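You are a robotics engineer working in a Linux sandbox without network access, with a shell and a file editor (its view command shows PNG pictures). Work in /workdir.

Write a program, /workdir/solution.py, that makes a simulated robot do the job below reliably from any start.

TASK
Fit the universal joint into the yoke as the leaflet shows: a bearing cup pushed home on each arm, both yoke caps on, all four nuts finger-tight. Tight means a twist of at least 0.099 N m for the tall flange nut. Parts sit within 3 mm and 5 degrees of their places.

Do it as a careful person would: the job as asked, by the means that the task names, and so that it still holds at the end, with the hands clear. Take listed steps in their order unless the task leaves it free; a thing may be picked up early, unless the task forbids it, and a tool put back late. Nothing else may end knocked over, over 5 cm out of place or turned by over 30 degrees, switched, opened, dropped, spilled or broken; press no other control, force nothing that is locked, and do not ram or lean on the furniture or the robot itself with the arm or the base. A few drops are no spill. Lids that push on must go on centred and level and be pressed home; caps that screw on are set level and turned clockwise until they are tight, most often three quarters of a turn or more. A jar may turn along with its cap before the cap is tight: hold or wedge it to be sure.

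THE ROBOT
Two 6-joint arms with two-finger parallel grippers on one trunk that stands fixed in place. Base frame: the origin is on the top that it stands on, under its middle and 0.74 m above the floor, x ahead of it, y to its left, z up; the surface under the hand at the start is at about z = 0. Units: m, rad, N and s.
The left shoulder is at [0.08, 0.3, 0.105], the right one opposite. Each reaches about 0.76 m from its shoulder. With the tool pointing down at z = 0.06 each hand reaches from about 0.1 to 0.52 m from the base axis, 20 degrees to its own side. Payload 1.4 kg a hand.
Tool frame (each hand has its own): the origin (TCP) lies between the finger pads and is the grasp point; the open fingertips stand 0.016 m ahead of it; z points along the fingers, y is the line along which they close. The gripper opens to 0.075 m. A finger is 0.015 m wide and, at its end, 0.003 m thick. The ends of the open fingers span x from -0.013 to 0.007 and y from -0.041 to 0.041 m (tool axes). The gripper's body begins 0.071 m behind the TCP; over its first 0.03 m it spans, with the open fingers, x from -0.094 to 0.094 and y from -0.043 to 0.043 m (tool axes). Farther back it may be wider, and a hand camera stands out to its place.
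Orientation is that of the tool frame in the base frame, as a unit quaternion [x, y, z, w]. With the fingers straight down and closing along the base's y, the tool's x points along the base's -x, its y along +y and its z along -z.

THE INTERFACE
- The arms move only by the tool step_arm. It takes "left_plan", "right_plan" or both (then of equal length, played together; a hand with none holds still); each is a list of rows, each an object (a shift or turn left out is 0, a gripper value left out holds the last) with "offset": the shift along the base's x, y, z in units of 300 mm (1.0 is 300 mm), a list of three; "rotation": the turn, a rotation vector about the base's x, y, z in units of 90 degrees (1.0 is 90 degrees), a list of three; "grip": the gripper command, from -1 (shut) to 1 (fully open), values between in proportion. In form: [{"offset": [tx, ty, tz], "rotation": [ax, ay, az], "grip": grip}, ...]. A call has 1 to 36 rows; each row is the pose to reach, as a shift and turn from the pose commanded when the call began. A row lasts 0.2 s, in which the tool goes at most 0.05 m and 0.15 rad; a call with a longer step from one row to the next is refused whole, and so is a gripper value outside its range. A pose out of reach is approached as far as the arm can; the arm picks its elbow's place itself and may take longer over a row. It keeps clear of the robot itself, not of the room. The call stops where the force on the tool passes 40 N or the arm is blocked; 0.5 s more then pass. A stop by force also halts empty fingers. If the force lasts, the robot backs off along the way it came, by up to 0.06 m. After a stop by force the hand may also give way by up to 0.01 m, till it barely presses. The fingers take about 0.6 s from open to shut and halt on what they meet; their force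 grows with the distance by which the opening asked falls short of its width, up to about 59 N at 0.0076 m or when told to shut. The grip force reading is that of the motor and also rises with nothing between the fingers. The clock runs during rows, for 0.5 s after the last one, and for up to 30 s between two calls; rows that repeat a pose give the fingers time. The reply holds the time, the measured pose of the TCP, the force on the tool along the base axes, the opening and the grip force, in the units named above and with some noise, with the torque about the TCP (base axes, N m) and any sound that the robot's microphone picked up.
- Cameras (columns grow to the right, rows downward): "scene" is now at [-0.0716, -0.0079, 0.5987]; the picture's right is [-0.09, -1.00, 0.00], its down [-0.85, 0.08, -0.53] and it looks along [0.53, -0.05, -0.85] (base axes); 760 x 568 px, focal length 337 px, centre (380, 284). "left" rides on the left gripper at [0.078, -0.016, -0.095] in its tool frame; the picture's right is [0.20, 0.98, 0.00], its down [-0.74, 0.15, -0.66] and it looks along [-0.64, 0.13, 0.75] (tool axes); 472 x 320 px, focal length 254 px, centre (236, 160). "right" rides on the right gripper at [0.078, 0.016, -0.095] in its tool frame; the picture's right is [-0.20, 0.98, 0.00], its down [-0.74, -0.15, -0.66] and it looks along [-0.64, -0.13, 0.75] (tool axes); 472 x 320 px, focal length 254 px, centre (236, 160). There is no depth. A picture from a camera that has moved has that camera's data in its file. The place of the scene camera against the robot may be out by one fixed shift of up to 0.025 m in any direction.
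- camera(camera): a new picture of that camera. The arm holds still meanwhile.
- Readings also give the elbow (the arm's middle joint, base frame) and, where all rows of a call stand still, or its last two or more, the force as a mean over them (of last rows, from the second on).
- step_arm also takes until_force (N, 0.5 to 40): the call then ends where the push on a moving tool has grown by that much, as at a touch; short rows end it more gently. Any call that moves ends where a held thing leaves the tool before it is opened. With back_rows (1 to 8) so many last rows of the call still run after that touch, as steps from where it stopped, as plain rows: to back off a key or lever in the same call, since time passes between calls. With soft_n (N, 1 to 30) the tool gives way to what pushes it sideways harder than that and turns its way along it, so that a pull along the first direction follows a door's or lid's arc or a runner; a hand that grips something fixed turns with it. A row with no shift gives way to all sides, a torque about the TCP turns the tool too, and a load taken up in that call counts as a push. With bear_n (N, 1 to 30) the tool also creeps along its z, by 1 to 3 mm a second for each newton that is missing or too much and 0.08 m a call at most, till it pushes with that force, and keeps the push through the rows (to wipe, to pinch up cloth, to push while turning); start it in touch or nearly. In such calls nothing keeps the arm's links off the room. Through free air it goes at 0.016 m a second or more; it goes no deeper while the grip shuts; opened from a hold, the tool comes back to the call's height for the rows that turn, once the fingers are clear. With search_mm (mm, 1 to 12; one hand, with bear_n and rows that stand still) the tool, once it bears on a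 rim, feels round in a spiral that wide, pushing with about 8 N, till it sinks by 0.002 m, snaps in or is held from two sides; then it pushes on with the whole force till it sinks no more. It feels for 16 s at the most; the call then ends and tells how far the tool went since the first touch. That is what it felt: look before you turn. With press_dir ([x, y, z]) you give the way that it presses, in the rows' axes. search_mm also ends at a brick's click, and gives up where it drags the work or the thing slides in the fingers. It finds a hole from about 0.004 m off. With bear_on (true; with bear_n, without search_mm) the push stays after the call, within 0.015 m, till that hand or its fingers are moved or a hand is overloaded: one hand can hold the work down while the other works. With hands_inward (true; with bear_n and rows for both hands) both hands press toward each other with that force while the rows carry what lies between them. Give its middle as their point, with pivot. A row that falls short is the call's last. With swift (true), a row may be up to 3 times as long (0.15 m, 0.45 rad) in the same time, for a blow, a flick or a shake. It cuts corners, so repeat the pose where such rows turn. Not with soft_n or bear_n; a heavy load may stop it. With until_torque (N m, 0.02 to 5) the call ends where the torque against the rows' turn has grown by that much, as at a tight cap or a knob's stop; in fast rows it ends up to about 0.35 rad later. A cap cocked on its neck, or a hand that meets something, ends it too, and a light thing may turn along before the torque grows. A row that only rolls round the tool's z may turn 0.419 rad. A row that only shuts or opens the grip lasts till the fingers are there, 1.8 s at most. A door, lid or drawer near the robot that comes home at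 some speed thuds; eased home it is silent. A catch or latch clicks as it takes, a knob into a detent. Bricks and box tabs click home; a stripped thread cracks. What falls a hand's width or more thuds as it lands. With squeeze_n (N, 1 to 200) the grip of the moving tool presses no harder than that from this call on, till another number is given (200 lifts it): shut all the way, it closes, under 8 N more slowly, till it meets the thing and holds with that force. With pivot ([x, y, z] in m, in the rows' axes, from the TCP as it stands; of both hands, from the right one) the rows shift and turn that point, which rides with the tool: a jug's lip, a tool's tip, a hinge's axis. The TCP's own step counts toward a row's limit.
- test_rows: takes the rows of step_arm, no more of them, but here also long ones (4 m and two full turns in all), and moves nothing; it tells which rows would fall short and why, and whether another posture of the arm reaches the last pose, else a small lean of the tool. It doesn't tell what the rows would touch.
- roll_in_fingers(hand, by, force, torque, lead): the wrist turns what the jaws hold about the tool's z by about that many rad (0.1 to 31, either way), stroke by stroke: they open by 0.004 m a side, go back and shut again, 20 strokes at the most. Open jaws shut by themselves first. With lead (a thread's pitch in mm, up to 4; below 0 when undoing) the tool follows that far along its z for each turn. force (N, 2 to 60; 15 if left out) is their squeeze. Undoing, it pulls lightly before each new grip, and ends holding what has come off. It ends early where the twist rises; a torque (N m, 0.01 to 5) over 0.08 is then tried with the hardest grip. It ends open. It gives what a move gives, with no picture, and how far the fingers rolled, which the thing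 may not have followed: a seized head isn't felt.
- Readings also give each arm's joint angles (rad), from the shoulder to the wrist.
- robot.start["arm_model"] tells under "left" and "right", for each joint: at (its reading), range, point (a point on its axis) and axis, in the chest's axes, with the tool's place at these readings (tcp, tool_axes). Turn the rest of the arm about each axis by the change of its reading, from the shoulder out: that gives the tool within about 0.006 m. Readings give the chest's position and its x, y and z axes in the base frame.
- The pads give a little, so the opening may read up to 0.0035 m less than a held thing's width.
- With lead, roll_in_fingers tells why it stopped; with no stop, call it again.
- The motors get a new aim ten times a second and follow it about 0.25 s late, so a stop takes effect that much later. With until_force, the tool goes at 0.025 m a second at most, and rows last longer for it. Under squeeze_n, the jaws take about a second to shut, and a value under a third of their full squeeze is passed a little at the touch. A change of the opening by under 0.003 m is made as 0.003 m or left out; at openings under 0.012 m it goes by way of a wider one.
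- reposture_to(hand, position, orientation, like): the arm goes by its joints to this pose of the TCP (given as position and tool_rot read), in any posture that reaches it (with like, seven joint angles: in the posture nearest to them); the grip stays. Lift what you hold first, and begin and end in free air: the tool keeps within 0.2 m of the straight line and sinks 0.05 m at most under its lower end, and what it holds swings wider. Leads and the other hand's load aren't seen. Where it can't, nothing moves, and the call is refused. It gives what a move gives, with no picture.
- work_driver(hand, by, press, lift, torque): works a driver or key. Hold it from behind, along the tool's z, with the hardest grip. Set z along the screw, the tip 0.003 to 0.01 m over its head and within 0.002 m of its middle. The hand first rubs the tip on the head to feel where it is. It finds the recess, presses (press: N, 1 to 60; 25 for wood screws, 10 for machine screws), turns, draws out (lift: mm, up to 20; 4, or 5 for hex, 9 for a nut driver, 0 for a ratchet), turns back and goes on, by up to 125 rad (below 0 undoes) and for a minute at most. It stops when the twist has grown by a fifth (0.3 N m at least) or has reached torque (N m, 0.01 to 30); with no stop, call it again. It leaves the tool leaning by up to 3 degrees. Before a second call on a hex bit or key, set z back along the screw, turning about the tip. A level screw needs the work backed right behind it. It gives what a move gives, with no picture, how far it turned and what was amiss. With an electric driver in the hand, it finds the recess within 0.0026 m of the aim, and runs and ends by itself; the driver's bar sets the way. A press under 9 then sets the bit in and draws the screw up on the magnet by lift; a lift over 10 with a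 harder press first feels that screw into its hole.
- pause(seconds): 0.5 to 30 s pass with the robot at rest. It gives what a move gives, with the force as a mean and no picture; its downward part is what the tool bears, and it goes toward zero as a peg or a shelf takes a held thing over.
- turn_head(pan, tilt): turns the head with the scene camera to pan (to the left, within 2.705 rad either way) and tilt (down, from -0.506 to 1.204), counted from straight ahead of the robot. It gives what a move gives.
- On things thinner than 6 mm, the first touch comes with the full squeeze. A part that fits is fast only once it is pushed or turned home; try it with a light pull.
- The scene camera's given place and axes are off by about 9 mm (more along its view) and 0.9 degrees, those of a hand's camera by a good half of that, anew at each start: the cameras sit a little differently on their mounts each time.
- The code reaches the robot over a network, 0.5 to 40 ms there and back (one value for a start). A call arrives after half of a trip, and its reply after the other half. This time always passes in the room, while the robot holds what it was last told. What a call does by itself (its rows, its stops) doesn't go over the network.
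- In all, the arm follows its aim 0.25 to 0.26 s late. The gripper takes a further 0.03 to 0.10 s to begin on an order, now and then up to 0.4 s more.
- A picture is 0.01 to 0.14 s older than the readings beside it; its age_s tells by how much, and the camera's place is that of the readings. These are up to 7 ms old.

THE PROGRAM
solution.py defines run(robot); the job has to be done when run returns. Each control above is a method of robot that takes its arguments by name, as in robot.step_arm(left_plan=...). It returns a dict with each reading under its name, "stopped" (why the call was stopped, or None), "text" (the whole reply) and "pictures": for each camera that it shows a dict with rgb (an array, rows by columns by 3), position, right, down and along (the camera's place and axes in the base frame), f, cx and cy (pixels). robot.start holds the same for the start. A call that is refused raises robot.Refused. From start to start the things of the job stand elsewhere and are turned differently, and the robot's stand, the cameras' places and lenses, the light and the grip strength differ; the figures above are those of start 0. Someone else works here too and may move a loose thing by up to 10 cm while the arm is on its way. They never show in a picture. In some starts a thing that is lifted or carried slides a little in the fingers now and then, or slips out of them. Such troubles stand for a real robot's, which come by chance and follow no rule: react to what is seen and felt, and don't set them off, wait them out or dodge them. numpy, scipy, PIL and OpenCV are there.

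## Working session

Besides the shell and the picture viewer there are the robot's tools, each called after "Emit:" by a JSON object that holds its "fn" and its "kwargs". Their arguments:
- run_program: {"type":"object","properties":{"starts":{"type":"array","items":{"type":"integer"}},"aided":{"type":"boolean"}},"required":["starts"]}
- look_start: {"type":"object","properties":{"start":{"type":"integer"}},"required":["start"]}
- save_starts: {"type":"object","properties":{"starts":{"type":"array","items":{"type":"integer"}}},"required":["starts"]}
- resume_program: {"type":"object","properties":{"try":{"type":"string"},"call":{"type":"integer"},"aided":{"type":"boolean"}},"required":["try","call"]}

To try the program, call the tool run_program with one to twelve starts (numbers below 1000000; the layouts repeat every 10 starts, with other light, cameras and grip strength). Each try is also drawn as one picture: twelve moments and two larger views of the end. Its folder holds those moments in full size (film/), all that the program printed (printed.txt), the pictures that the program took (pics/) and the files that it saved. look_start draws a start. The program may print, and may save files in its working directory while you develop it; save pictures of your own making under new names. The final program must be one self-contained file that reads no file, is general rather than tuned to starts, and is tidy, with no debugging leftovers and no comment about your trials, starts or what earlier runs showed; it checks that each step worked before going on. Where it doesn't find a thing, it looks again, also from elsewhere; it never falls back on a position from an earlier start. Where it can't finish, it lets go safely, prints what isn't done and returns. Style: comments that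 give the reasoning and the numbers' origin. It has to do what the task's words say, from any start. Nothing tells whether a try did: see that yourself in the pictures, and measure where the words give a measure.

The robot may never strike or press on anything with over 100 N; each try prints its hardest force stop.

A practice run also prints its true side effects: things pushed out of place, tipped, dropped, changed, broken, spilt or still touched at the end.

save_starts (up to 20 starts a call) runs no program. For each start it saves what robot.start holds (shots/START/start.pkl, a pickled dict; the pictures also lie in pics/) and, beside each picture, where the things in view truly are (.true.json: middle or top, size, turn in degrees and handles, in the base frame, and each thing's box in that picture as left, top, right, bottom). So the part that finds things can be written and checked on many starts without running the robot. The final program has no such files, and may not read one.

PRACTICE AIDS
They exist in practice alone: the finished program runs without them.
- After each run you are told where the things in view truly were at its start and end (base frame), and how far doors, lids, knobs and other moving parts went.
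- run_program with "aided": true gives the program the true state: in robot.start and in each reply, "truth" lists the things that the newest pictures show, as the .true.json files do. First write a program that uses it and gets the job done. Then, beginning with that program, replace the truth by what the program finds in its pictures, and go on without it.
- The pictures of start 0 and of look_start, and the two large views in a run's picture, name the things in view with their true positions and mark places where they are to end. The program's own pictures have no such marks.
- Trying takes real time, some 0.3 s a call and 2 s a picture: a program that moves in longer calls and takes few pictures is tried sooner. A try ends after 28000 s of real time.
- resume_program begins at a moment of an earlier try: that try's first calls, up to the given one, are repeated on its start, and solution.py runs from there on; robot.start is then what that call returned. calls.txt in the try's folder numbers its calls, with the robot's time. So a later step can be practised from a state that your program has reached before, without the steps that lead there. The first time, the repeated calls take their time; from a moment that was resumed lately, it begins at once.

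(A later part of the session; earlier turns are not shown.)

Emit:
{"fn": "run_program", "kwargs": {"starts": [112,113,114,115,116,117,118,119,120,121,122,123]}}

```text
start 112: the program ran to its end; ended at 1872 s after 1058 calls; force stops 0; side effects: none; picture: runs/051_start112/film.png
truly, at the start (base frame, m): new joint spider middle [0.154, 0.006, 0.012], turned -22.0 degrees; bearing cup middle [0.225, -0.27, 0.022], turned -94.0 degrees; bearing cup middle [0.221, -0.326, 0.022], turned -94.0 degrees; bearing cup middle [0.217, -0.382, 0.022], turned -94.0 degrees; yoke cap middle [0.359, 0.048, 0.01], turned 4.0 degrees; yoke cap middle [0.148, 0.163, 0.01], turned -8.0 degrees; tall flange nut middle [0.28, -0.38, 0.007], turned 33.0 degrees; tall flange nut middle [0.363, -0.105, 0.007], turned -75.0 degrees; tall flange nut middle [0.259, -0.197, 0.007], turned -156.0 degrees; joint parts board middle [0.187, -0.352, 0.008], turned -94.0 degrees; universal joint leaflet middle [0.571, -0.068, 0.133], turned -98.0 degrees; scrap tray middle [0.275, -0.56, 0.015], turned -90.0 degrees; brown float middle [0.325, -0.69, 0.01], turned -90.0 degrees; new float middle [0.235, -0.69, 0.01], turned -90.0 degrees
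truly, at the end (base frame, m): new joint spider middle [0.275, -0.095, 0.066], turned 0.0 degrees; bearing cup middle [0.275, -0.063, 0.066], turned 180.0 degrees; bearing cup middle [0.275, -0.128, 0.066], turned 0.0 degrees; bearing cup middle [0.243, -0.095, 0.066], turned -90.0 degrees; bearing cup middle [0.308, -0.095, 0.066], turned 90.0 degrees; yoke cap middle [0.276, -0.127, 0.076], turned 0.0 degrees; yoke cap middle [0.275, -0.062, 0.076], turned 180.0 degrees; tall flange nut middle [0.298, -0.062, 0.092], turned 101.0 degrees; tall flange nut middle [0.252, -0.128, 0.092], turned 42.0 degrees; tall flange nut middle [0.298, -0.128, 0.092], turned -136.0 degrees; tall flange nut middle [0.252, -0.062, 0.092], turned -137.0 degrees; scrap tray middle [0.275, -0.56, 0.015], turned -90.0 degrees; joint parts board middle [0.187, -0.352, 0.008], turned -94.0 degrees; brown float middle [0.325, -0.69, 0.01], turned -90.0 degrees; new float middle [0.235, -0.69, 0.01], turned -90.0 degrees; universal joint leaflet middle [0.571, -0.068, 0.133], turned -98.0 degrees
The joint is fitted and the nuts are tight.

start 113: the program ran to its end; ended at 1601 s after 961 calls; force stops 0; side effects: none; picture: runs/051_start113/film.png
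truly, at the start (base frame, m): new joint spider middle [0.191, -0.35, 0.012], turned 131.0 degrees; bearing cup middle [0.369, -0.311, 0.022], turned -46.0 degrees; bearing cup middle [0.408, -0.351, 0.022], turned -46.0 degrees; bearing cup middle [0.447, -0.391, 0.022], turned -46.0 degrees; bearing cup middle [0.486, -0.431, 0.022], turned -46.0 degrees; yoke cap middle [0.312, -0.079, 0.01], turned -154.0 degrees; yoke cap middle [0.034, 0.156, 0.01], turned -102.0 degrees; tall flange nut middle [0.216, -0.048, 0.007], turned -128.0 degrees; tall flange nut middle [0.397, -0.172, 0.007], turned 83.0 degrees; tall flange nut middle [0.546, -0.309, 0.007], turned -164.0 degrees; joint parts board middle [0.405, -0.394, 0.008], turned -46.0 degrees; scrap tray middle [0.555, -0.52, 0.015], turned -45.0 degrees; universal joint leaflet middle [0.484, 0.036, 0.133], turned -39.0 degrees; brown float middle [0.682, -0.576, 0.01], turned -45.0 degrees; new float middle [0.619, -0.64, 0.01], turned -45.0 degrees
truly, at the end (base frame, m): new joint spider middle [0.227, -0.191, 0.066], turned -135.0 degrees; bearing cup middle [0.25, -0.168, 0.066], turned 135.0 degrees; bearing cup middle [0.204, -0.214, 0.066], turned -45.0 degrees; bearing cup middle [0.25, -0.214, 0.066], turned 45.0 degrees; bearing cup middle [0.204, -0.168, 0.066], turned 45.0 degrees; yoke cap middle [0.25, -0.214, 0.076], turned -135.0 degrees; yoke cap middle [0.203, -0.167, 0.076], turned -134.0 degrees; tall flange nut middle [0.219, -0.151, 0.092], turned 28.0 degrees; tall flange nut middle [0.266, -0.198, 0.092], turned 148.0 degrees; tall flange nut middle [0.187, -0.184, 0.092], turned 90.0 degrees; tall flange nut middle [0.233, -0.231, 0.092], turned -153.0 degrees; joint parts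 board middle [0.406, -0.394, 0.008], turned -46.0 degrees; scrap tray middle [0.555, -0.52, 0.015], turned -45.0 degrees; new float middle [0.619, -0.64, 0.01], turned -45.0 degrees; universal joint leaflet middle [0.484, 0.036, 0.133], turned -39.0 degrees; brown float middle [0.682, -0.576, 0.01], turned -45.0 degrees
Working on the cup of the second saddle: the fingers did not close on the cup as they should.
Working on the cup of the second saddle: stopped in row 5 (right hand): the held thing left the tool; the commanded pose is now the measured one.
Working on the cup of the second saddle: the cup has slipped out of the fingers.
Working on the cup of the second saddle: the fingers did not close on the cup as they should.
Working on the cup of the second saddle: the fingers did not close on the cup as they should.
The joint is fitted and the nuts are tight.

start 114: the program ran to its end; ended at 1707 s after 1012 calls; force stops 0; side effects: none; picture: runs/051_start114/film.png
truly, at the start (base frame, m): new joint spider middle [0.175, 0.176, 0.012], turned -137.0 degrees; bearing cup middle [0.263, -0.201, 0.022], turned -90.0 degrees; bearing cup middle [0.263, -0.257, 0.022], turned -90.0 degrees; bearing cup middle [0.263, -0.313, 0.022], turned -90.0 degrees; bearing cup middle [0.262, -0.369, 0.022], turned -90.0 degrees; yoke cap middle [0.222, 0.08, 0.01], turned 173.0 degrees; yoke cap middle [0.413, 0.262, 0.01], turned -24.0 degrees; tall flange nut middle [0.142, -0.447, 0.007], turned -141.0 degrees; tall flange nut middle [0.365, -0.203, 0.007], turned 70.0 degrees; tall flange nut middle [0.389, -0.002, 0.007], turned 126.0 degrees; tall flange nut middle [0.161, -0.052, 0.007], turned 172.0 degrees; joint parts board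 middle [0.231, -0.285, 0.008], turned -90.0 degrees; universal joint leaflet middle [0.535, -0.06, 0.133], turned -90.0 degrees; scrap tray middle [0.275, -0.51, 0.015], turned -90.0 degrees; brown float middle [0.325, -0.64, 0.01], turned -90.0 degrees; new float middle [0.235, -0.64, 0.01], turned -90.0 degrees
truly, at the end (base frame, m): new joint spider middle [0.275, -0.046, 0.066], turned -89.0 degrees; bearing cup middle [0.275, -0.013, 0.066], turned -180.0 degrees; bearing cup middle [0.243, -0.046, 0.066], turned -89.0 degrees; bearing cup middle [0.308, -0.045, 0.066], turned 91.0 degrees; yoke cap middle [0.275, -0.078, 0.076], turned 179.0 degrees; yoke cap middle [0.275, -0.012, 0.076], turned 0.0 degrees; tall flange nut middle [0.298, -0.012, 0.092], turned -140.0 degrees; tall flange nut middle [0.252, -0.078, 0.092], turned 42.0 degrees; tall flange nut middle [0.252, -0.012, 0.092], turned 43.0 degrees; tall flange nut middle [0.298, -0.078, 0.092], turned 104.0 degrees; joint parts board middle [0.231, -0.284, 0.008], turned -90.0 degrees; scrap tray middle [0.275, -0.51, 0.015], turned -90.0 degrees; brown float middle [0.325, -0.64, 0.01], turned -90.0 degrees; universal joint leaflet middle [0.535, -0.06, 0.133], turned -90.0 degrees; new float middle [0.235, -0.64, 0.01], turned -90.0 degrees
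Working on the cup of the second free arm: the cup is no longer where it was.
The joint is fitted and the nuts are tight.

start 115: the program ran to its end; ended at 1897 s after 1108 calls; force stops 0; side effects: none; picture: runs/051_start115/film.png
truly, at the start (base frame, m): new joint spider middle [0.314, 0.206, 0.012], turned -77.0 degrees; bearing cup middle [0.296, -0.2, 0.022], turned -83.0 degrees; bearing cup middle [0.302, -0.255, 0.022], turned -83.0 degrees; bearing cup middle [0.309, -0.311, 0.022], turned -83.0 degrees; bearing cup middle [0.315, -0.367, 0.022], turned -83.0 degrees; yoke cap middle [0.165, 0.318, 0.01], turned 175.0 degrees; yoke cap middle [0.436, -0.045, 0.01], turned -133.0 degrees; tall flange nut middle [0.262, -0.219, 0.015], turned -145.0 degrees; tall flange nut middle [0.16, -0.241, 0.007], turned 174.0 degrees; tall flange nut middle [0.175, -0.097, 0.007], turned 58.0 degrees; tall flange nut middle [0.372, -0.138, 0.007], turned 176.0 degrees; joint parts board middle [0.274, -0.287, 0.008], turned -83.0 degrees; scrap tray middle [0.275, -0.51, 0.015], turned -90.0 degrees; universal joint leaflet middle [0.614, 0.04, 0.133], turned -94.0 degrees; brown float middle [0.325, -0.64, 0.01], turned -90.0 degrees; new float middle [0.235, -0.64, 0.01], turned -90.0 degrees
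truly, at the end (base frame, m): new joint spider middle [0.276, -0.045, 0.066], turned -180.0 degrees; bearing cup middle [0.308, -0.045, 0.066], turned 90.0 degrees; bearing cup middle [0.243, -0.045, 0.066], turned -90.0 degrees; yoke cap middle [0.275, -0.013, 0.076], turned 0.0 degrees; yoke cap middle [0.275, -0.078, 0.076], turned -180.0 degrees; tall flange nut middle [0.298, -0.012, 0.092], turned -136.0 degrees; tall flange nut middle [0.252, -0.078, 0.092], turned -18.0 degrees; tall flange nut middle [0.298, -0.078, 0.092], turned 43.0 degrees; tall flange nut middle [0.252, -0.012, 0.092], turned -135.0 degrees; joint parts board middle [0.274, -0.287, 0.008], turned -83.0 degrees; scrap tray middle [0.275, -0.51, 0.015], turned -90.0 degrees; brown float middle [0.325, -0.64, 0.01], turned -90.0 degrees; new float middle [0.235, -0.64, 0.01], turned -90.0 degrees; universal joint leaflet middle [0.614, 0.04, 0.133], turned -94.0 degrees
Working on the spider: stopped in row 7 (left hand): the held thing left the tool; the commanded pose is now the measured one.
Working on the spider: the spider has slipped out of the fingers.
Working on the first cap: stopped in row 7 (right hand): the held thing left the tool; the commanded pose is now the measured one.
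Working on the first cap: the cap has slipped out of the fingers.
Working on the first nut: the first nut does not follow the fingers.
The joint is fitted and the nuts are tight.

start 116: the program ran to its end; ended at 1500 s after 919 calls; force stops 0; side effects: none; picture: runs/051_start116/film.png
truly, at the start (base frame, m): new joint spider middle [0.347, -0.018, 0.012], turned 107.0 degrees; bearing cup middle [0.297, -0.362, 0.022], turned -88.0 degrees; bearing cup middle [0.299, -0.418, 0.022], turned -88.0 degrees; bearing cup middle [0.3, -0.474, 0.022], turned -88.0 degrees; bearing cup middle [0.302, -0.53, 0.022], turned -88.0 degrees; yoke cap middle [0.107, -0.103, 0.01], turned -131.0 degrees; yoke cap middle [0.072, 0.119, 0.01], turned -108.0 degrees; tall flange nut middle [-0.037, -0.474, 0.007], turned -43.0 degrees; tall flange nut middle [0.315, -0.289, 0.007], turned -118.0 degrees; tall flange nut middle [0.355, -0.232, 0.007], turned -160.0 degrees; tall flange nut middle [0.263, -0.353, 0.015], turned 134.0 degrees; scrap tray middle [0.225, -0.66, 0.015], turned -90.0 degrees; joint parts board middle [0.267, -0.447, 0.008], turned -88.0 degrees; new float middle [0.185, -0.79, 0.01], turned -90.0 degrees; brown float middle [0.275, -0.79, 0.01], turned -90.0 degrees
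truly, at the end (base frame, m): new joint spider middle [0.225, -0.196, 0.066], turned 90.0 degrees; bearing cup middle [0.225, -0.163, 0.066], turned -180.0 degrees; bearing cup middle [0.225, -0.229, 0.066], turned 0.0 degrees; bearing cup middle [0.193, -0.196, 0.066], turned -90.0 degrees; bearing cup middle [0.258, -0.196, 0.066], turned 90.0 degrees; yoke cap middle [0.225, -0.228, 0.076], turned -180.0 degrees; yoke cap middle [0.225, -0.162, 0.076], turned -180.0 degrees; tall flange nut middle [0.248, -0.162, 0.092], turned 42.0 degrees; tall flange nut middle [0.248, -0.228, 0.092], turned -138.0 degrees; tall flange nut middle [0.202, -0.162, 0.092], turned 163.0 degrees; tall flange nut middle [0.202, -0.228, 0.092], turned 162.0 degrees; scrap tray middle [0.225, -0.66, 0.015], turned -90.0 degrees; joint parts board middle [0.267, -0.447, 0.008], turned -88.0 degrees; new float middle [0.185, -0.79, 0.01], turned -90.0 degrees; brown float middle [0.275, -0.79, 0.01], turned -90.0 degrees; universal joint leaflet middle [0.563, -0.139, 0.133], turned -90.0 degrees
The joint is fitted and the nuts are tight.

start 117: the program ran to its end; ended at 1782 s after 1048 calls; force stops 0; side effects: none; picture: runs/051_start117/film.png
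truly, at the start (base frame, m): new joint spider middle [0.194, 0.236, 0.012], turned -70.0 degrees; bearing cup middle [0.224, -0.232, 0.022], turned -95.0 degrees; bearing cup middle [0.219, -0.288, 0.022], turned -95.0 degrees; bearing cup middle [0.215, -0.344, 0.022], turned -95.0 degrees; yoke cap middle [0.34, 0.368, 0.01], turned 77.0 degrees; yoke cap middle [0.427, 0.235, 0.01], turned -127.0 degrees; tall flange nut middle [0.303, -0.163, 0.007], turned -79.0 degrees; tall flange nut middle [0.096, 0.001, 0.007], turned -111.0 degrees; tall flange nut middle [0.281, -0.237, 0.007], turned 125.0 degrees; tall flange nut middle [0.158, -0.233, 0.015], turned 87.0 degrees; universal joint leaflet middle [0.58, -0.128, 0.133], turned -99.0 degrees; joint parts board middle [0.185, -0.314, 0.008], turned -95.0 degrees; scrap tray middle [0.275, -0.51, 0.015], turned -90.0 degrees; brown float middle [0.325, -0.64, 0.01], turned -90.0 degrees; new float middle [0.235, -0.64, 0.01], turned -90.0 degrees
truly, at the end (base frame, m): new joint spider middle [0.276, -0.046, 0.066], turned -180.0 degrees; bearing cup middle [0.275, -0.079, 0.066], turned 0.0 degrees; bearing cup middle [0.275, -0.013, 0.066], turned -180.0 degrees; bearing cup middle [0.308, -0.046, 0.066], turned 90.0 degrees; bearing cup middle [0.243, -0.046, 0.066], turned 90.0 degrees; yoke cap middle [0.275, -0.078, 0.076], turned 2.0 degrees; yoke cap middle [0.275, -0.012, 0.076], turned -180.0 degrees; tall flange nut middle [0.298, -0.078, 0.092], turned -76.0 degrees; tall flange nut middle [0.252, -0.078, 0.092], turned 163.0 degrees; tall flange nut middle [0.298, -0.012, 0.092], turned 103.0 degrees; tall flange nut middle [0.252, -0.012, 0.092], turned -77.0 degrees; scrap tray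 middle [0.275, -0.51, 0.015], turned -90.0 degrees; universal joint leaflet middle [0.58, -0.128, 0.133], turned -99.0 degrees; joint parts board middle [0.185, -0.312, 0.008], turned -95.0 degrees; brown float middle [0.325, -0.64, 0.01], turned -90.0 degrees; new float middle [0.235, -0.64, 0.01], turned -90.0 degrees
Working on the cup of the first saddle: stopped in row 21 (right hand): the held thing left the tool; the commanded pose is now the measured one.
Working on the cup of the first saddle: the cup has slipped out of the fingers.
Working on the cup of the second free arm: the cup has slipped out of the fingers.
Working on the cup of the second free arm: the cup of the second free arm is not in its place.
The joint is fitted and the nuts are tight.

start 118: the program ran to its end; ended at 1533 s after 923 calls; force stops 0; side effects: none; picture: runs/051_start118/film.png
truly, at the start (base frame, m): new joint spider middle [0.407, -0.025, 0.012], turned 99.0 degrees; bearing cup middle [0.316, -0.234, 0.022], turned -90.0 degrees; bearing cup middle [0.315, -0.29, 0.022], turned -90.0 degrees; bearing cup middle [0.315, -0.346, 0.022], turned -90.0 degrees; bearing cup middle [0.314, -0.402, 0.022], turned -90.0 degrees; yoke cap middle [0.418, 0.123, 0.01], turned -116.0 degrees; yoke cap middle [0.398, 0.244, 0.01], turned 141.0 degrees; tall flange nut middle [0.129, -0.229, 0.007], turned 18.0 degrees; tall flange nut middle [0.114, -0.043, 0.007], turned 134.0 degrees; tall flange nut middle [0.411, -0.178, 0.007], turned 34.0 degrees; tall flange nut middle [0.183, -0.073, 0.007], turned -54.0 degrees; joint parts board middle [0.283, -0.319, 0.008], turned -90.0 degrees; scrap tray middle [0.275, -0.51, 0.015], turned -90.0 degrees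; universal joint leaflet middle [0.618, -0.109, 0.133], turned -97.0 degrees; brown float middle [0.325, -0.64, 0.01], turned -90.0 degrees; new float middle [0.235, -0.64, 0.01], turned -90.0 degrees
truly, at the end (base frame, m): new joint spider middle [0.275, -0.046, 0.066], turned 90.0 degrees; bearing cup middle [0.275, -0.013, 0.066], turned -180.0 degrees; bearing cup middle [0.275, -0.079, 0.066], turned 0.0 degrees; bearing cup middle [0.243, -0.046, 0.066], turned -90.0 degrees; bearing cup middle [0.308, -0.046, 0.066], turned 90.0 degrees; yoke cap middle [0.275, -0.078, 0.076], turned 180.0 degrees; yoke cap middle [0.275, -0.012, 0.076], turned 180.0 degrees; tall flange nut middle [0.252, -0.078, 0.092], turned 163.0 degrees; tall flange nut middle [0.298, -0.012, 0.092], turned 42.0 degrees; tall flange nut middle [0.252, -0.012, 0.092], turned 42.0 degrees; tall flange nut middle [0.298, -0.078, 0.092], turned -136.0 degrees; joint parts board middle [0.283, -0.317, 0.008], turned -90.0 degrees; scrap tray middle [0.275, -0.51, 0.015], turned -90.0 degrees; brown float middle [0.325, -0.64, 0.01], turned -90.0 degrees; universal joint leaflet middle [0.618, -0.109, 0.133], turned -97.0 degrees; new float middle [0.235, -0.64, 0.01], turned -90.0 degrees
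The joint is fitted and the nuts are tight.

start 119: the program ran to its end; ended at 1751 s after 1019 calls; force stops 0; side effects: none; picture: runs/051_start119/film.png
truly, at the start (base frame, m): new joint spider middle [0.357, -0.038, 0.012], turned 80.0 degrees; bearing cup middle [0.305, -0.289, 0.022], turned -86.0 degrees; bearing cup middle [0.309, -0.345, 0.022], turned -86.0 degrees; bearing cup middle [0.314, -0.401, 0.022], turned -86.0 degrees; bearing cup middle [0.318, -0.457, 0.022], turned -86.0 degrees; yoke cap middle [0.409, 0.051, 0.01], turned 40.0 degrees; yoke cap middle [0.182, 0.176, 0.01], turned 135.0 degrees; tall flange nut middle [0.199, -0.201, 0.007], turned -51.0 degrees; tall flange nut middle [0.132, -0.164, 0.007], turned 67.0 degrees; tall flange nut middle [0.352, -0.221, 0.007], turned -88.0 degrees; joint parts board middle [0.28, -0.376, 0.008], turned -86.0 degrees; universal joint leaflet middle [0.589, -0.161, 0.133], turned -83.0 degrees; scrap tray middle [0.275, -0.61, 0.015], turned -90.0 degrees
truly, at the end (base frame, m): new joint spider middle [0.275, -0.143, 0.066], turned 90.0 degrees; bearing cup middle [0.275, -0.176, 0.066], turned 0.0 degrees; bearing cup middle [0.308, -0.143, 0.066], turned 90.0 degrees; bearing cup middle [0.275, -0.111, 0.066], turned 179.0 degrees; bearing cup middle [0.242, -0.144, 0.066], turned -90.0 degrees; yoke cap middle [0.275, -0.178, 0.076], turned 1.0 degrees; yoke cap middle [0.275, -0.112, 0.076], turned -1.0 degrees; tall flange nut middle [0.252, -0.112, 0.092], turned -137.0 degrees; tall flange nut middle [0.298, -0.112, 0.092], turned -133.0 degrees; tall flange nut middle [0.252, -0.178, 0.092], turned 42.0 degrees; tall flange nut middle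 [0.298, -0.178, 0.092], turned -77.0 degrees; joint parts board middle [0.279, -0.375, 0.008], turned -86.0 degrees; scrap tray middle [0.275, -0.61, 0.015], turned -90.0 degrees; brown float middle [0.325, -0.74, 0.01], turned -90.0 degrees; new float middle [0.235, -0.74, 0.01], turned -90.0 degrees; universal joint leaflet middle [0.589, -0.161, 0.133], turned -83.0 degrees
Working on the second cap: the cap is no longer where it was.
The joint is fitted and the nuts are tight.

start 120: the program ran to its end; ended at 2286 s after 1201 calls; force stops 0; side effects: none; picture: runs/051_start120/film.png
truly, at the start (base frame, m): new joint spider middle [0.285, 0.007, 0.012], turned 167.0 degrees; bearing cup middle [0.314, -0.264, 0.022], turned -36.0 degrees; bearing cup middle [0.36, -0.296, 0.022], turned -36.0 degrees; bearing cup middle [0.405, -0.329, 0.022], turned -36.0 degrees; bearing cup middle [0.45, -0.362, 0.022], turned -36.0 degrees; yoke cap middle [0.217, 0.09, 0.01], turned -96.0 degrees; yoke cap middle [0.175, 0.16, 0.01], turned 166.0 degrees; tall flange nut middle [0.385, -0.044, 0.007], turned 90.0 degrees; tall flange nut middle [0.409, -0.232, 0.007], turned 94.0 degrees; tall flange nut middle [0.159, -0.143, 0.007], turned 134.0 degrees; tall flange nut middle [0.328, -0.377, 0.015], turned 149.0 degrees; joint parts board middle [0.364, -0.339, 0.008], turned -36.0 degrees; scrap tray middle [0.555, -0.449, 0.015], turned -45.0 degrees; universal joint leaflet middle [0.463, 0.071, 0.133], turned -46.0 degrees; new float middle [0.619, -0.569, 0.01], turned -45.0 degrees; brown float middle [0.682, -0.506, 0.01], turned -45.0 degrees
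truly, at the end (base frame, m): new joint spider middle [0.226, -0.119, 0.066], turned 135.0 degrees; bearing cup middle [0.203, -0.142, 0.066], turned 135.0 degrees; bearing cup middle [0.25, -0.143, 0.066], turned 45.0 degrees; bearing cup middle [0.25, -0.096, 0.066], turned 135.0 degrees; bearing cup middle [0.203, -0.096, 0.066], turned -135.0 degrees; yoke cap middle [0.25, -0.144, 0.076], turned -135.0 degrees; yoke cap middle [0.203, -0.097, 0.076], turned 44.0 degrees; tall flange nut middle [0.266, -0.127, 0.092], turned 29.0 degrees; tall flange nut middle [0.233, -0.16, 0.092], turned 87.0 degrees; tall flange nut middle [0.219, -0.081, 0.092], turned -149.0 degrees; tall flange nut middle [0.187, -0.113, 0.092], turned 133.0 degrees; joint parts board middle [0.364, -0.338, 0.008], turned -36.0 degrees; scrap tray middle [0.555, -0.449, 0.015], turned -45.0 degrees; new float middle [0.619, -0.569, 0.01], turned -45.0 degrees; brown float middle [0.682, -0.506, 0.01], turned -45.0 degrees; universal joint leaflet middle [0.463, 0.071, 0.133], turned -46.0 degrees
Working on the cup of the first saddle: the cup has slipped out of the fingers.
Working on the cup of the first saddle: the fingers did not close on the cup as they should.
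Working on the cup of the first free arm: the cup is no longer where it was.
Working on the cup of the first free arm: out of reach.
Working on the cup of the second free arm: the cup does not lie as it seemed to.
Working on the cup of the second free arm: the cup is no longer where it was.
Working on the cup of the second free arm: the cup is no longer where it was.
Working on the cup of the second free arm: the cup does not lie as it seemed to.
Working on the cup of the second free arm: the cup is no longer where it was.
The joint is fitted and the nuts are tight.

start 121: the program ran to its end; ended at 1618 s after 975 calls; force stops 0; side effects: none; picture: runs/051_start121/film.png
truly, at the start (base frame, m): new joint spider middle [0.214, 0.04, 0.012], turned 157.0 degrees; bearing cup middle [0.359, -0.176, 0.022], turned -50.0 degrees; bearing cup middle [0.395, -0.219, 0.022], turned -50.0 degrees; bearing cup middle [0.431, -0.262, 0.022], turned -50.0 degrees; bearing cup middle [0.467, -0.305, 0.022], turned -50.0 degrees; yoke cap middle [0.116, 0.001, 0.01], turned -12.0 degrees; yoke cap middle [0.106, -0.17, 0.01], turned -39.0 degrees; tall flange nut middle [0.183, -0.212, 0.007], turned 79.0 degrees; tall flange nut middle [0.305, -0.409, 0.007], turned -99.0 degrees; tall flange nut middle [0.592, -0.27, 0.007], turned -17.0 degrees; joint parts board middle [0.388, -0.261, 0.008], turned -50.0 degrees; scrap tray middle [0.555, -0.449, 0.015], turned -45.0 degrees; universal joint leaflet middle [0.493, 0.064, 0.133], turned -58.0 degrees; new float middle [0.619, -0.569, 0.01], turned -45.0 degrees; brown float middle [0.682, -0.506, 0.01], turned -45.0 degrees
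truly, at the end (base frame, m): new joint spider middle [0.225, -0.119, 0.066], turned 135.0 degrees; bearing cup middle [0.248, -0.096, 0.066], turned 135.0 degrees; bearing cup middle [0.248, -0.142, 0.066], turned 45.0 degrees; bearing cup middle [0.202, -0.142, 0.066], turned -45.0 degrees; bearing cup middle [0.202, -0.096, 0.066], turned -135.0 degrees; yoke cap middle [0.203, -0.097, 0.076], turned 45.0 degrees; yoke cap middle [0.249, -0.144, 0.076], turned -135.0 degrees; tall flange nut middle [0.266, -0.127, 0.092], turned 88.0 degrees; tall flange nut middle [0.219, -0.081, 0.092], turned -35.0 degrees; tall flange nut middle [0.233, -0.16, 0.092], turned 27.0 degrees; tall flange nut middle [0.187, -0.113, 0.092], turned -153.0 degrees; joint parts board middle [0.388, -0.261, 0.008], turned -50.0 degrees; scrap tray middle [0.555, -0.449, 0.015], turned -45.0 degrees; new float middle [0.619, -0.569, 0.01], turned -45.0 degrees; universal joint leaflet middle [0.493, 0.064, 0.133], turned -58.0 degrees; brown float middle [0.682, -0.506, 0.01], turned -45.0 degrees
The joint is fitted and the nuts are tight.

start 122: the program ran to its end; ended at 2035 s after 1129 calls; force stops 0; side effects: none; picture: runs/051_start122/film.png
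truly, at the start (base frame, m): new joint spider middle [0.154, 0.006, 0.012], turned -22.0 degrees; bearing cup middle [0.225, -0.27, 0.022], turned -94.0 degrees; bearing cup middle [0.221, -0.326, 0.022], turned -94.0 degrees; bearing cup middle [0.217, -0.382, 0.022], turned -94.0 degrees; yoke cap middle [0.359, 0.048, 0.01], turned 4.0 degrees; yoke cap middle [0.148, 0.163, 0.01], turned -8.0 degrees; tall flange nut middle [0.327, -0.086, 0.017], turned 103.0 degrees; tall flange nut middle [0.28, -0.38, 0.007], turned 33.0 degrees; tall flange nut middle [0.363, -0.105, 0.007], turned -75.0 degrees; tall flange nut middle [0.259, -0.197, 0.007], turned -156.0 degrees; joint parts board middle [0.187, -0.352, 0.008], turned -94.0 degrees; universal joint leaflet middle [0.571, -0.068, 0.133], turned -98.0 degrees; scrap tray middle [0.275, -0.56, 0.015], turned -90.0 degrees; brown float middle [0.325, -0.69, 0.01], turned -90.0 degrees; new float middle [0.235, -0.69, 0.01], turned -90.0 degrees
truly, at the end (base frame, m): new joint spider middle [0.275, -0.095, 0.066], turned 0.0 degrees; bearing cup middle [0.308, -0.095, 0.066], turned -90.0 degrees; bearing cup middle [0.243, -0.095, 0.066], turned -90.0 degrees; yoke cap middle [0.275, -0.128, 0.076], turned 0.0 degrees; yoke cap middle [0.275, -0.062, 0.076], turned -180.0 degrees; tall flange nut middle [0.327, -0.086, 0.017], turned 103.0 degrees; tall flange nut middle [0.252, -0.128, 0.092], turned 42.0 degrees; tall flange nut middle [0.298, -0.128, 0.092], turned -137.0 degrees; tall flange nut middle [0.252, -0.062, 0.092], turned -136.0 degrees; scrap tray middle [0.275, -0.56, 0.015], turned -90.0 degrees; joint parts board middle [0.187, -0.352, 0.008], turned -94.0 degrees; brown float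 middle [0.325, -0.69, 0.01], turned -90.0 degrees; new float middle [0.235, -0.69, 0.01], turned -90.0 degrees; universal joint leaflet middle [0.571, -0.068, 0.133], turned -98.0 degrees
Working on the cup of the first saddle: stopped in row 20 (right hand): the held thing left the tool; the commanded pose is now the measured one.
Working on the cup of the first saddle: the cup has slipped out of the fingers.
Working on the cup of the second saddle: the cup has slipped out of the fingers.
Working on the cup of the first free arm: the hand met something.
Working on the cup of the first free arm: the cup has slipped out of the fingers.
Stopped: no nut is to be found.
Not done: the fourth nut.

start 123: the program ran to its end; ended at 2285 s after 1301 calls; force stops 0; side effects: none; picture: runs/051_start123/film.png
truly, at the start (base frame, m): new joint spider middle [0.191, -0.35, 0.012], turned 131.0 degrees; bearing cup middle [0.369, -0.311, 0.022], turned -46.0 degrees; bearing cup middle [0.408, -0.351, 0.022], turned -46.0 degrees; bearing cup middle [0.447, -0.391, 0.022], turned -46.0 degrees; bearing cup middle [0.486, -0.431, 0.022], turned -46.0 degrees; yoke cap middle [0.312, -0.079, 0.01], turned -154.0 degrees; yoke cap middle [0.034, 0.156, 0.01], turned -102.0 degrees; tall flange nut middle [0.308, -0.444, 0.007], turned -7.0 degrees; tall flange nut middle [0.216, -0.048, 0.007], turned -128.0 degrees; tall flange nut middle [0.397, -0.172, 0.007], turned 83.0 degrees; tall flange nut middle [0.546, -0.309, 0.007], turned -164.0 degrees; joint parts board middle [0.405, -0.394, 0.008], turned -46.0 degrees; scrap tray middle [0.555, -0.52, 0.015], turned -45.0 degrees; universal joint leaflet middle [0.484, 0.036, 0.133], turned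 -39.0 degrees; brown float middle [0.682, -0.576, 0.01], turned -45.0 degrees; new float middle [0.619, -0.64, 0.01], turned -45.0 degrees
truly, at the end (base frame, m): new joint spider middle [0.226, -0.19, 0.066], turned -135.0 degrees; bearing cup middle [0.203, -0.168, 0.066], turned -135.0 degrees; bearing cup middle [0.249, -0.214, 0.066], turned 45.0 degrees; bearing cup middle [0.249, -0.167, 0.066], turned 135.0 degrees; bearing cup middle [0.204, -0.213, 0.066], turned -45.0 degrees; yoke cap middle [0.25, -0.214, 0.076], turned -135.0 degrees; yoke cap middle [0.203, -0.168, 0.076], turned 46.0 degrees; tall flange nut middle [0.233, -0.231, 0.092], turned 146.0 degrees; tall flange nut middle [0.266, -0.198, 0.092], turned -153.0 degrees; tall flange nut middle [0.187, -0.184, 0.092], turned 88.0 degrees; tall flange nut middle [0.219, -0.151, 0.092], turned -92.0 degrees; joint parts board middle [0.405, -0.393, 0.008], turned -46.0 degrees; scrap tray middle [0.555, -0.52, 0.015], turned -45.0 degrees; new float middle [0.619, -0.64, 0.01], turned -45.0 degrees; universal joint leaflet middle [0.484, 0.036, 0.133], turned -39.0 degrees; brown float middle [0.682, -0.576, 0.01], turned -45.0 degrees
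Working on the cup of the first saddle: the cup has slipped out of the fingers.
Working on the cup of the first free arm: the fingers did not close on the cup as they should.
Working on the cup of the first free arm: the fingers did not close on the cup as they should.
Working on the cup of the first free arm: the fingers did not close on the cup as they should.
Working on the second cap: there is no clear way.
Working on the third nut: stopped in row 10 (right hand): the held thing left the tool; the commanded pose is now the measured one.
Working on the third nut: the nut has slipped out of the fingers.
Working on the fourth nut: the nut is no longer where it was.
Working on the fourth nut: the nut is no longer where it was.
The joint is fitted and the nuts are tight.
```

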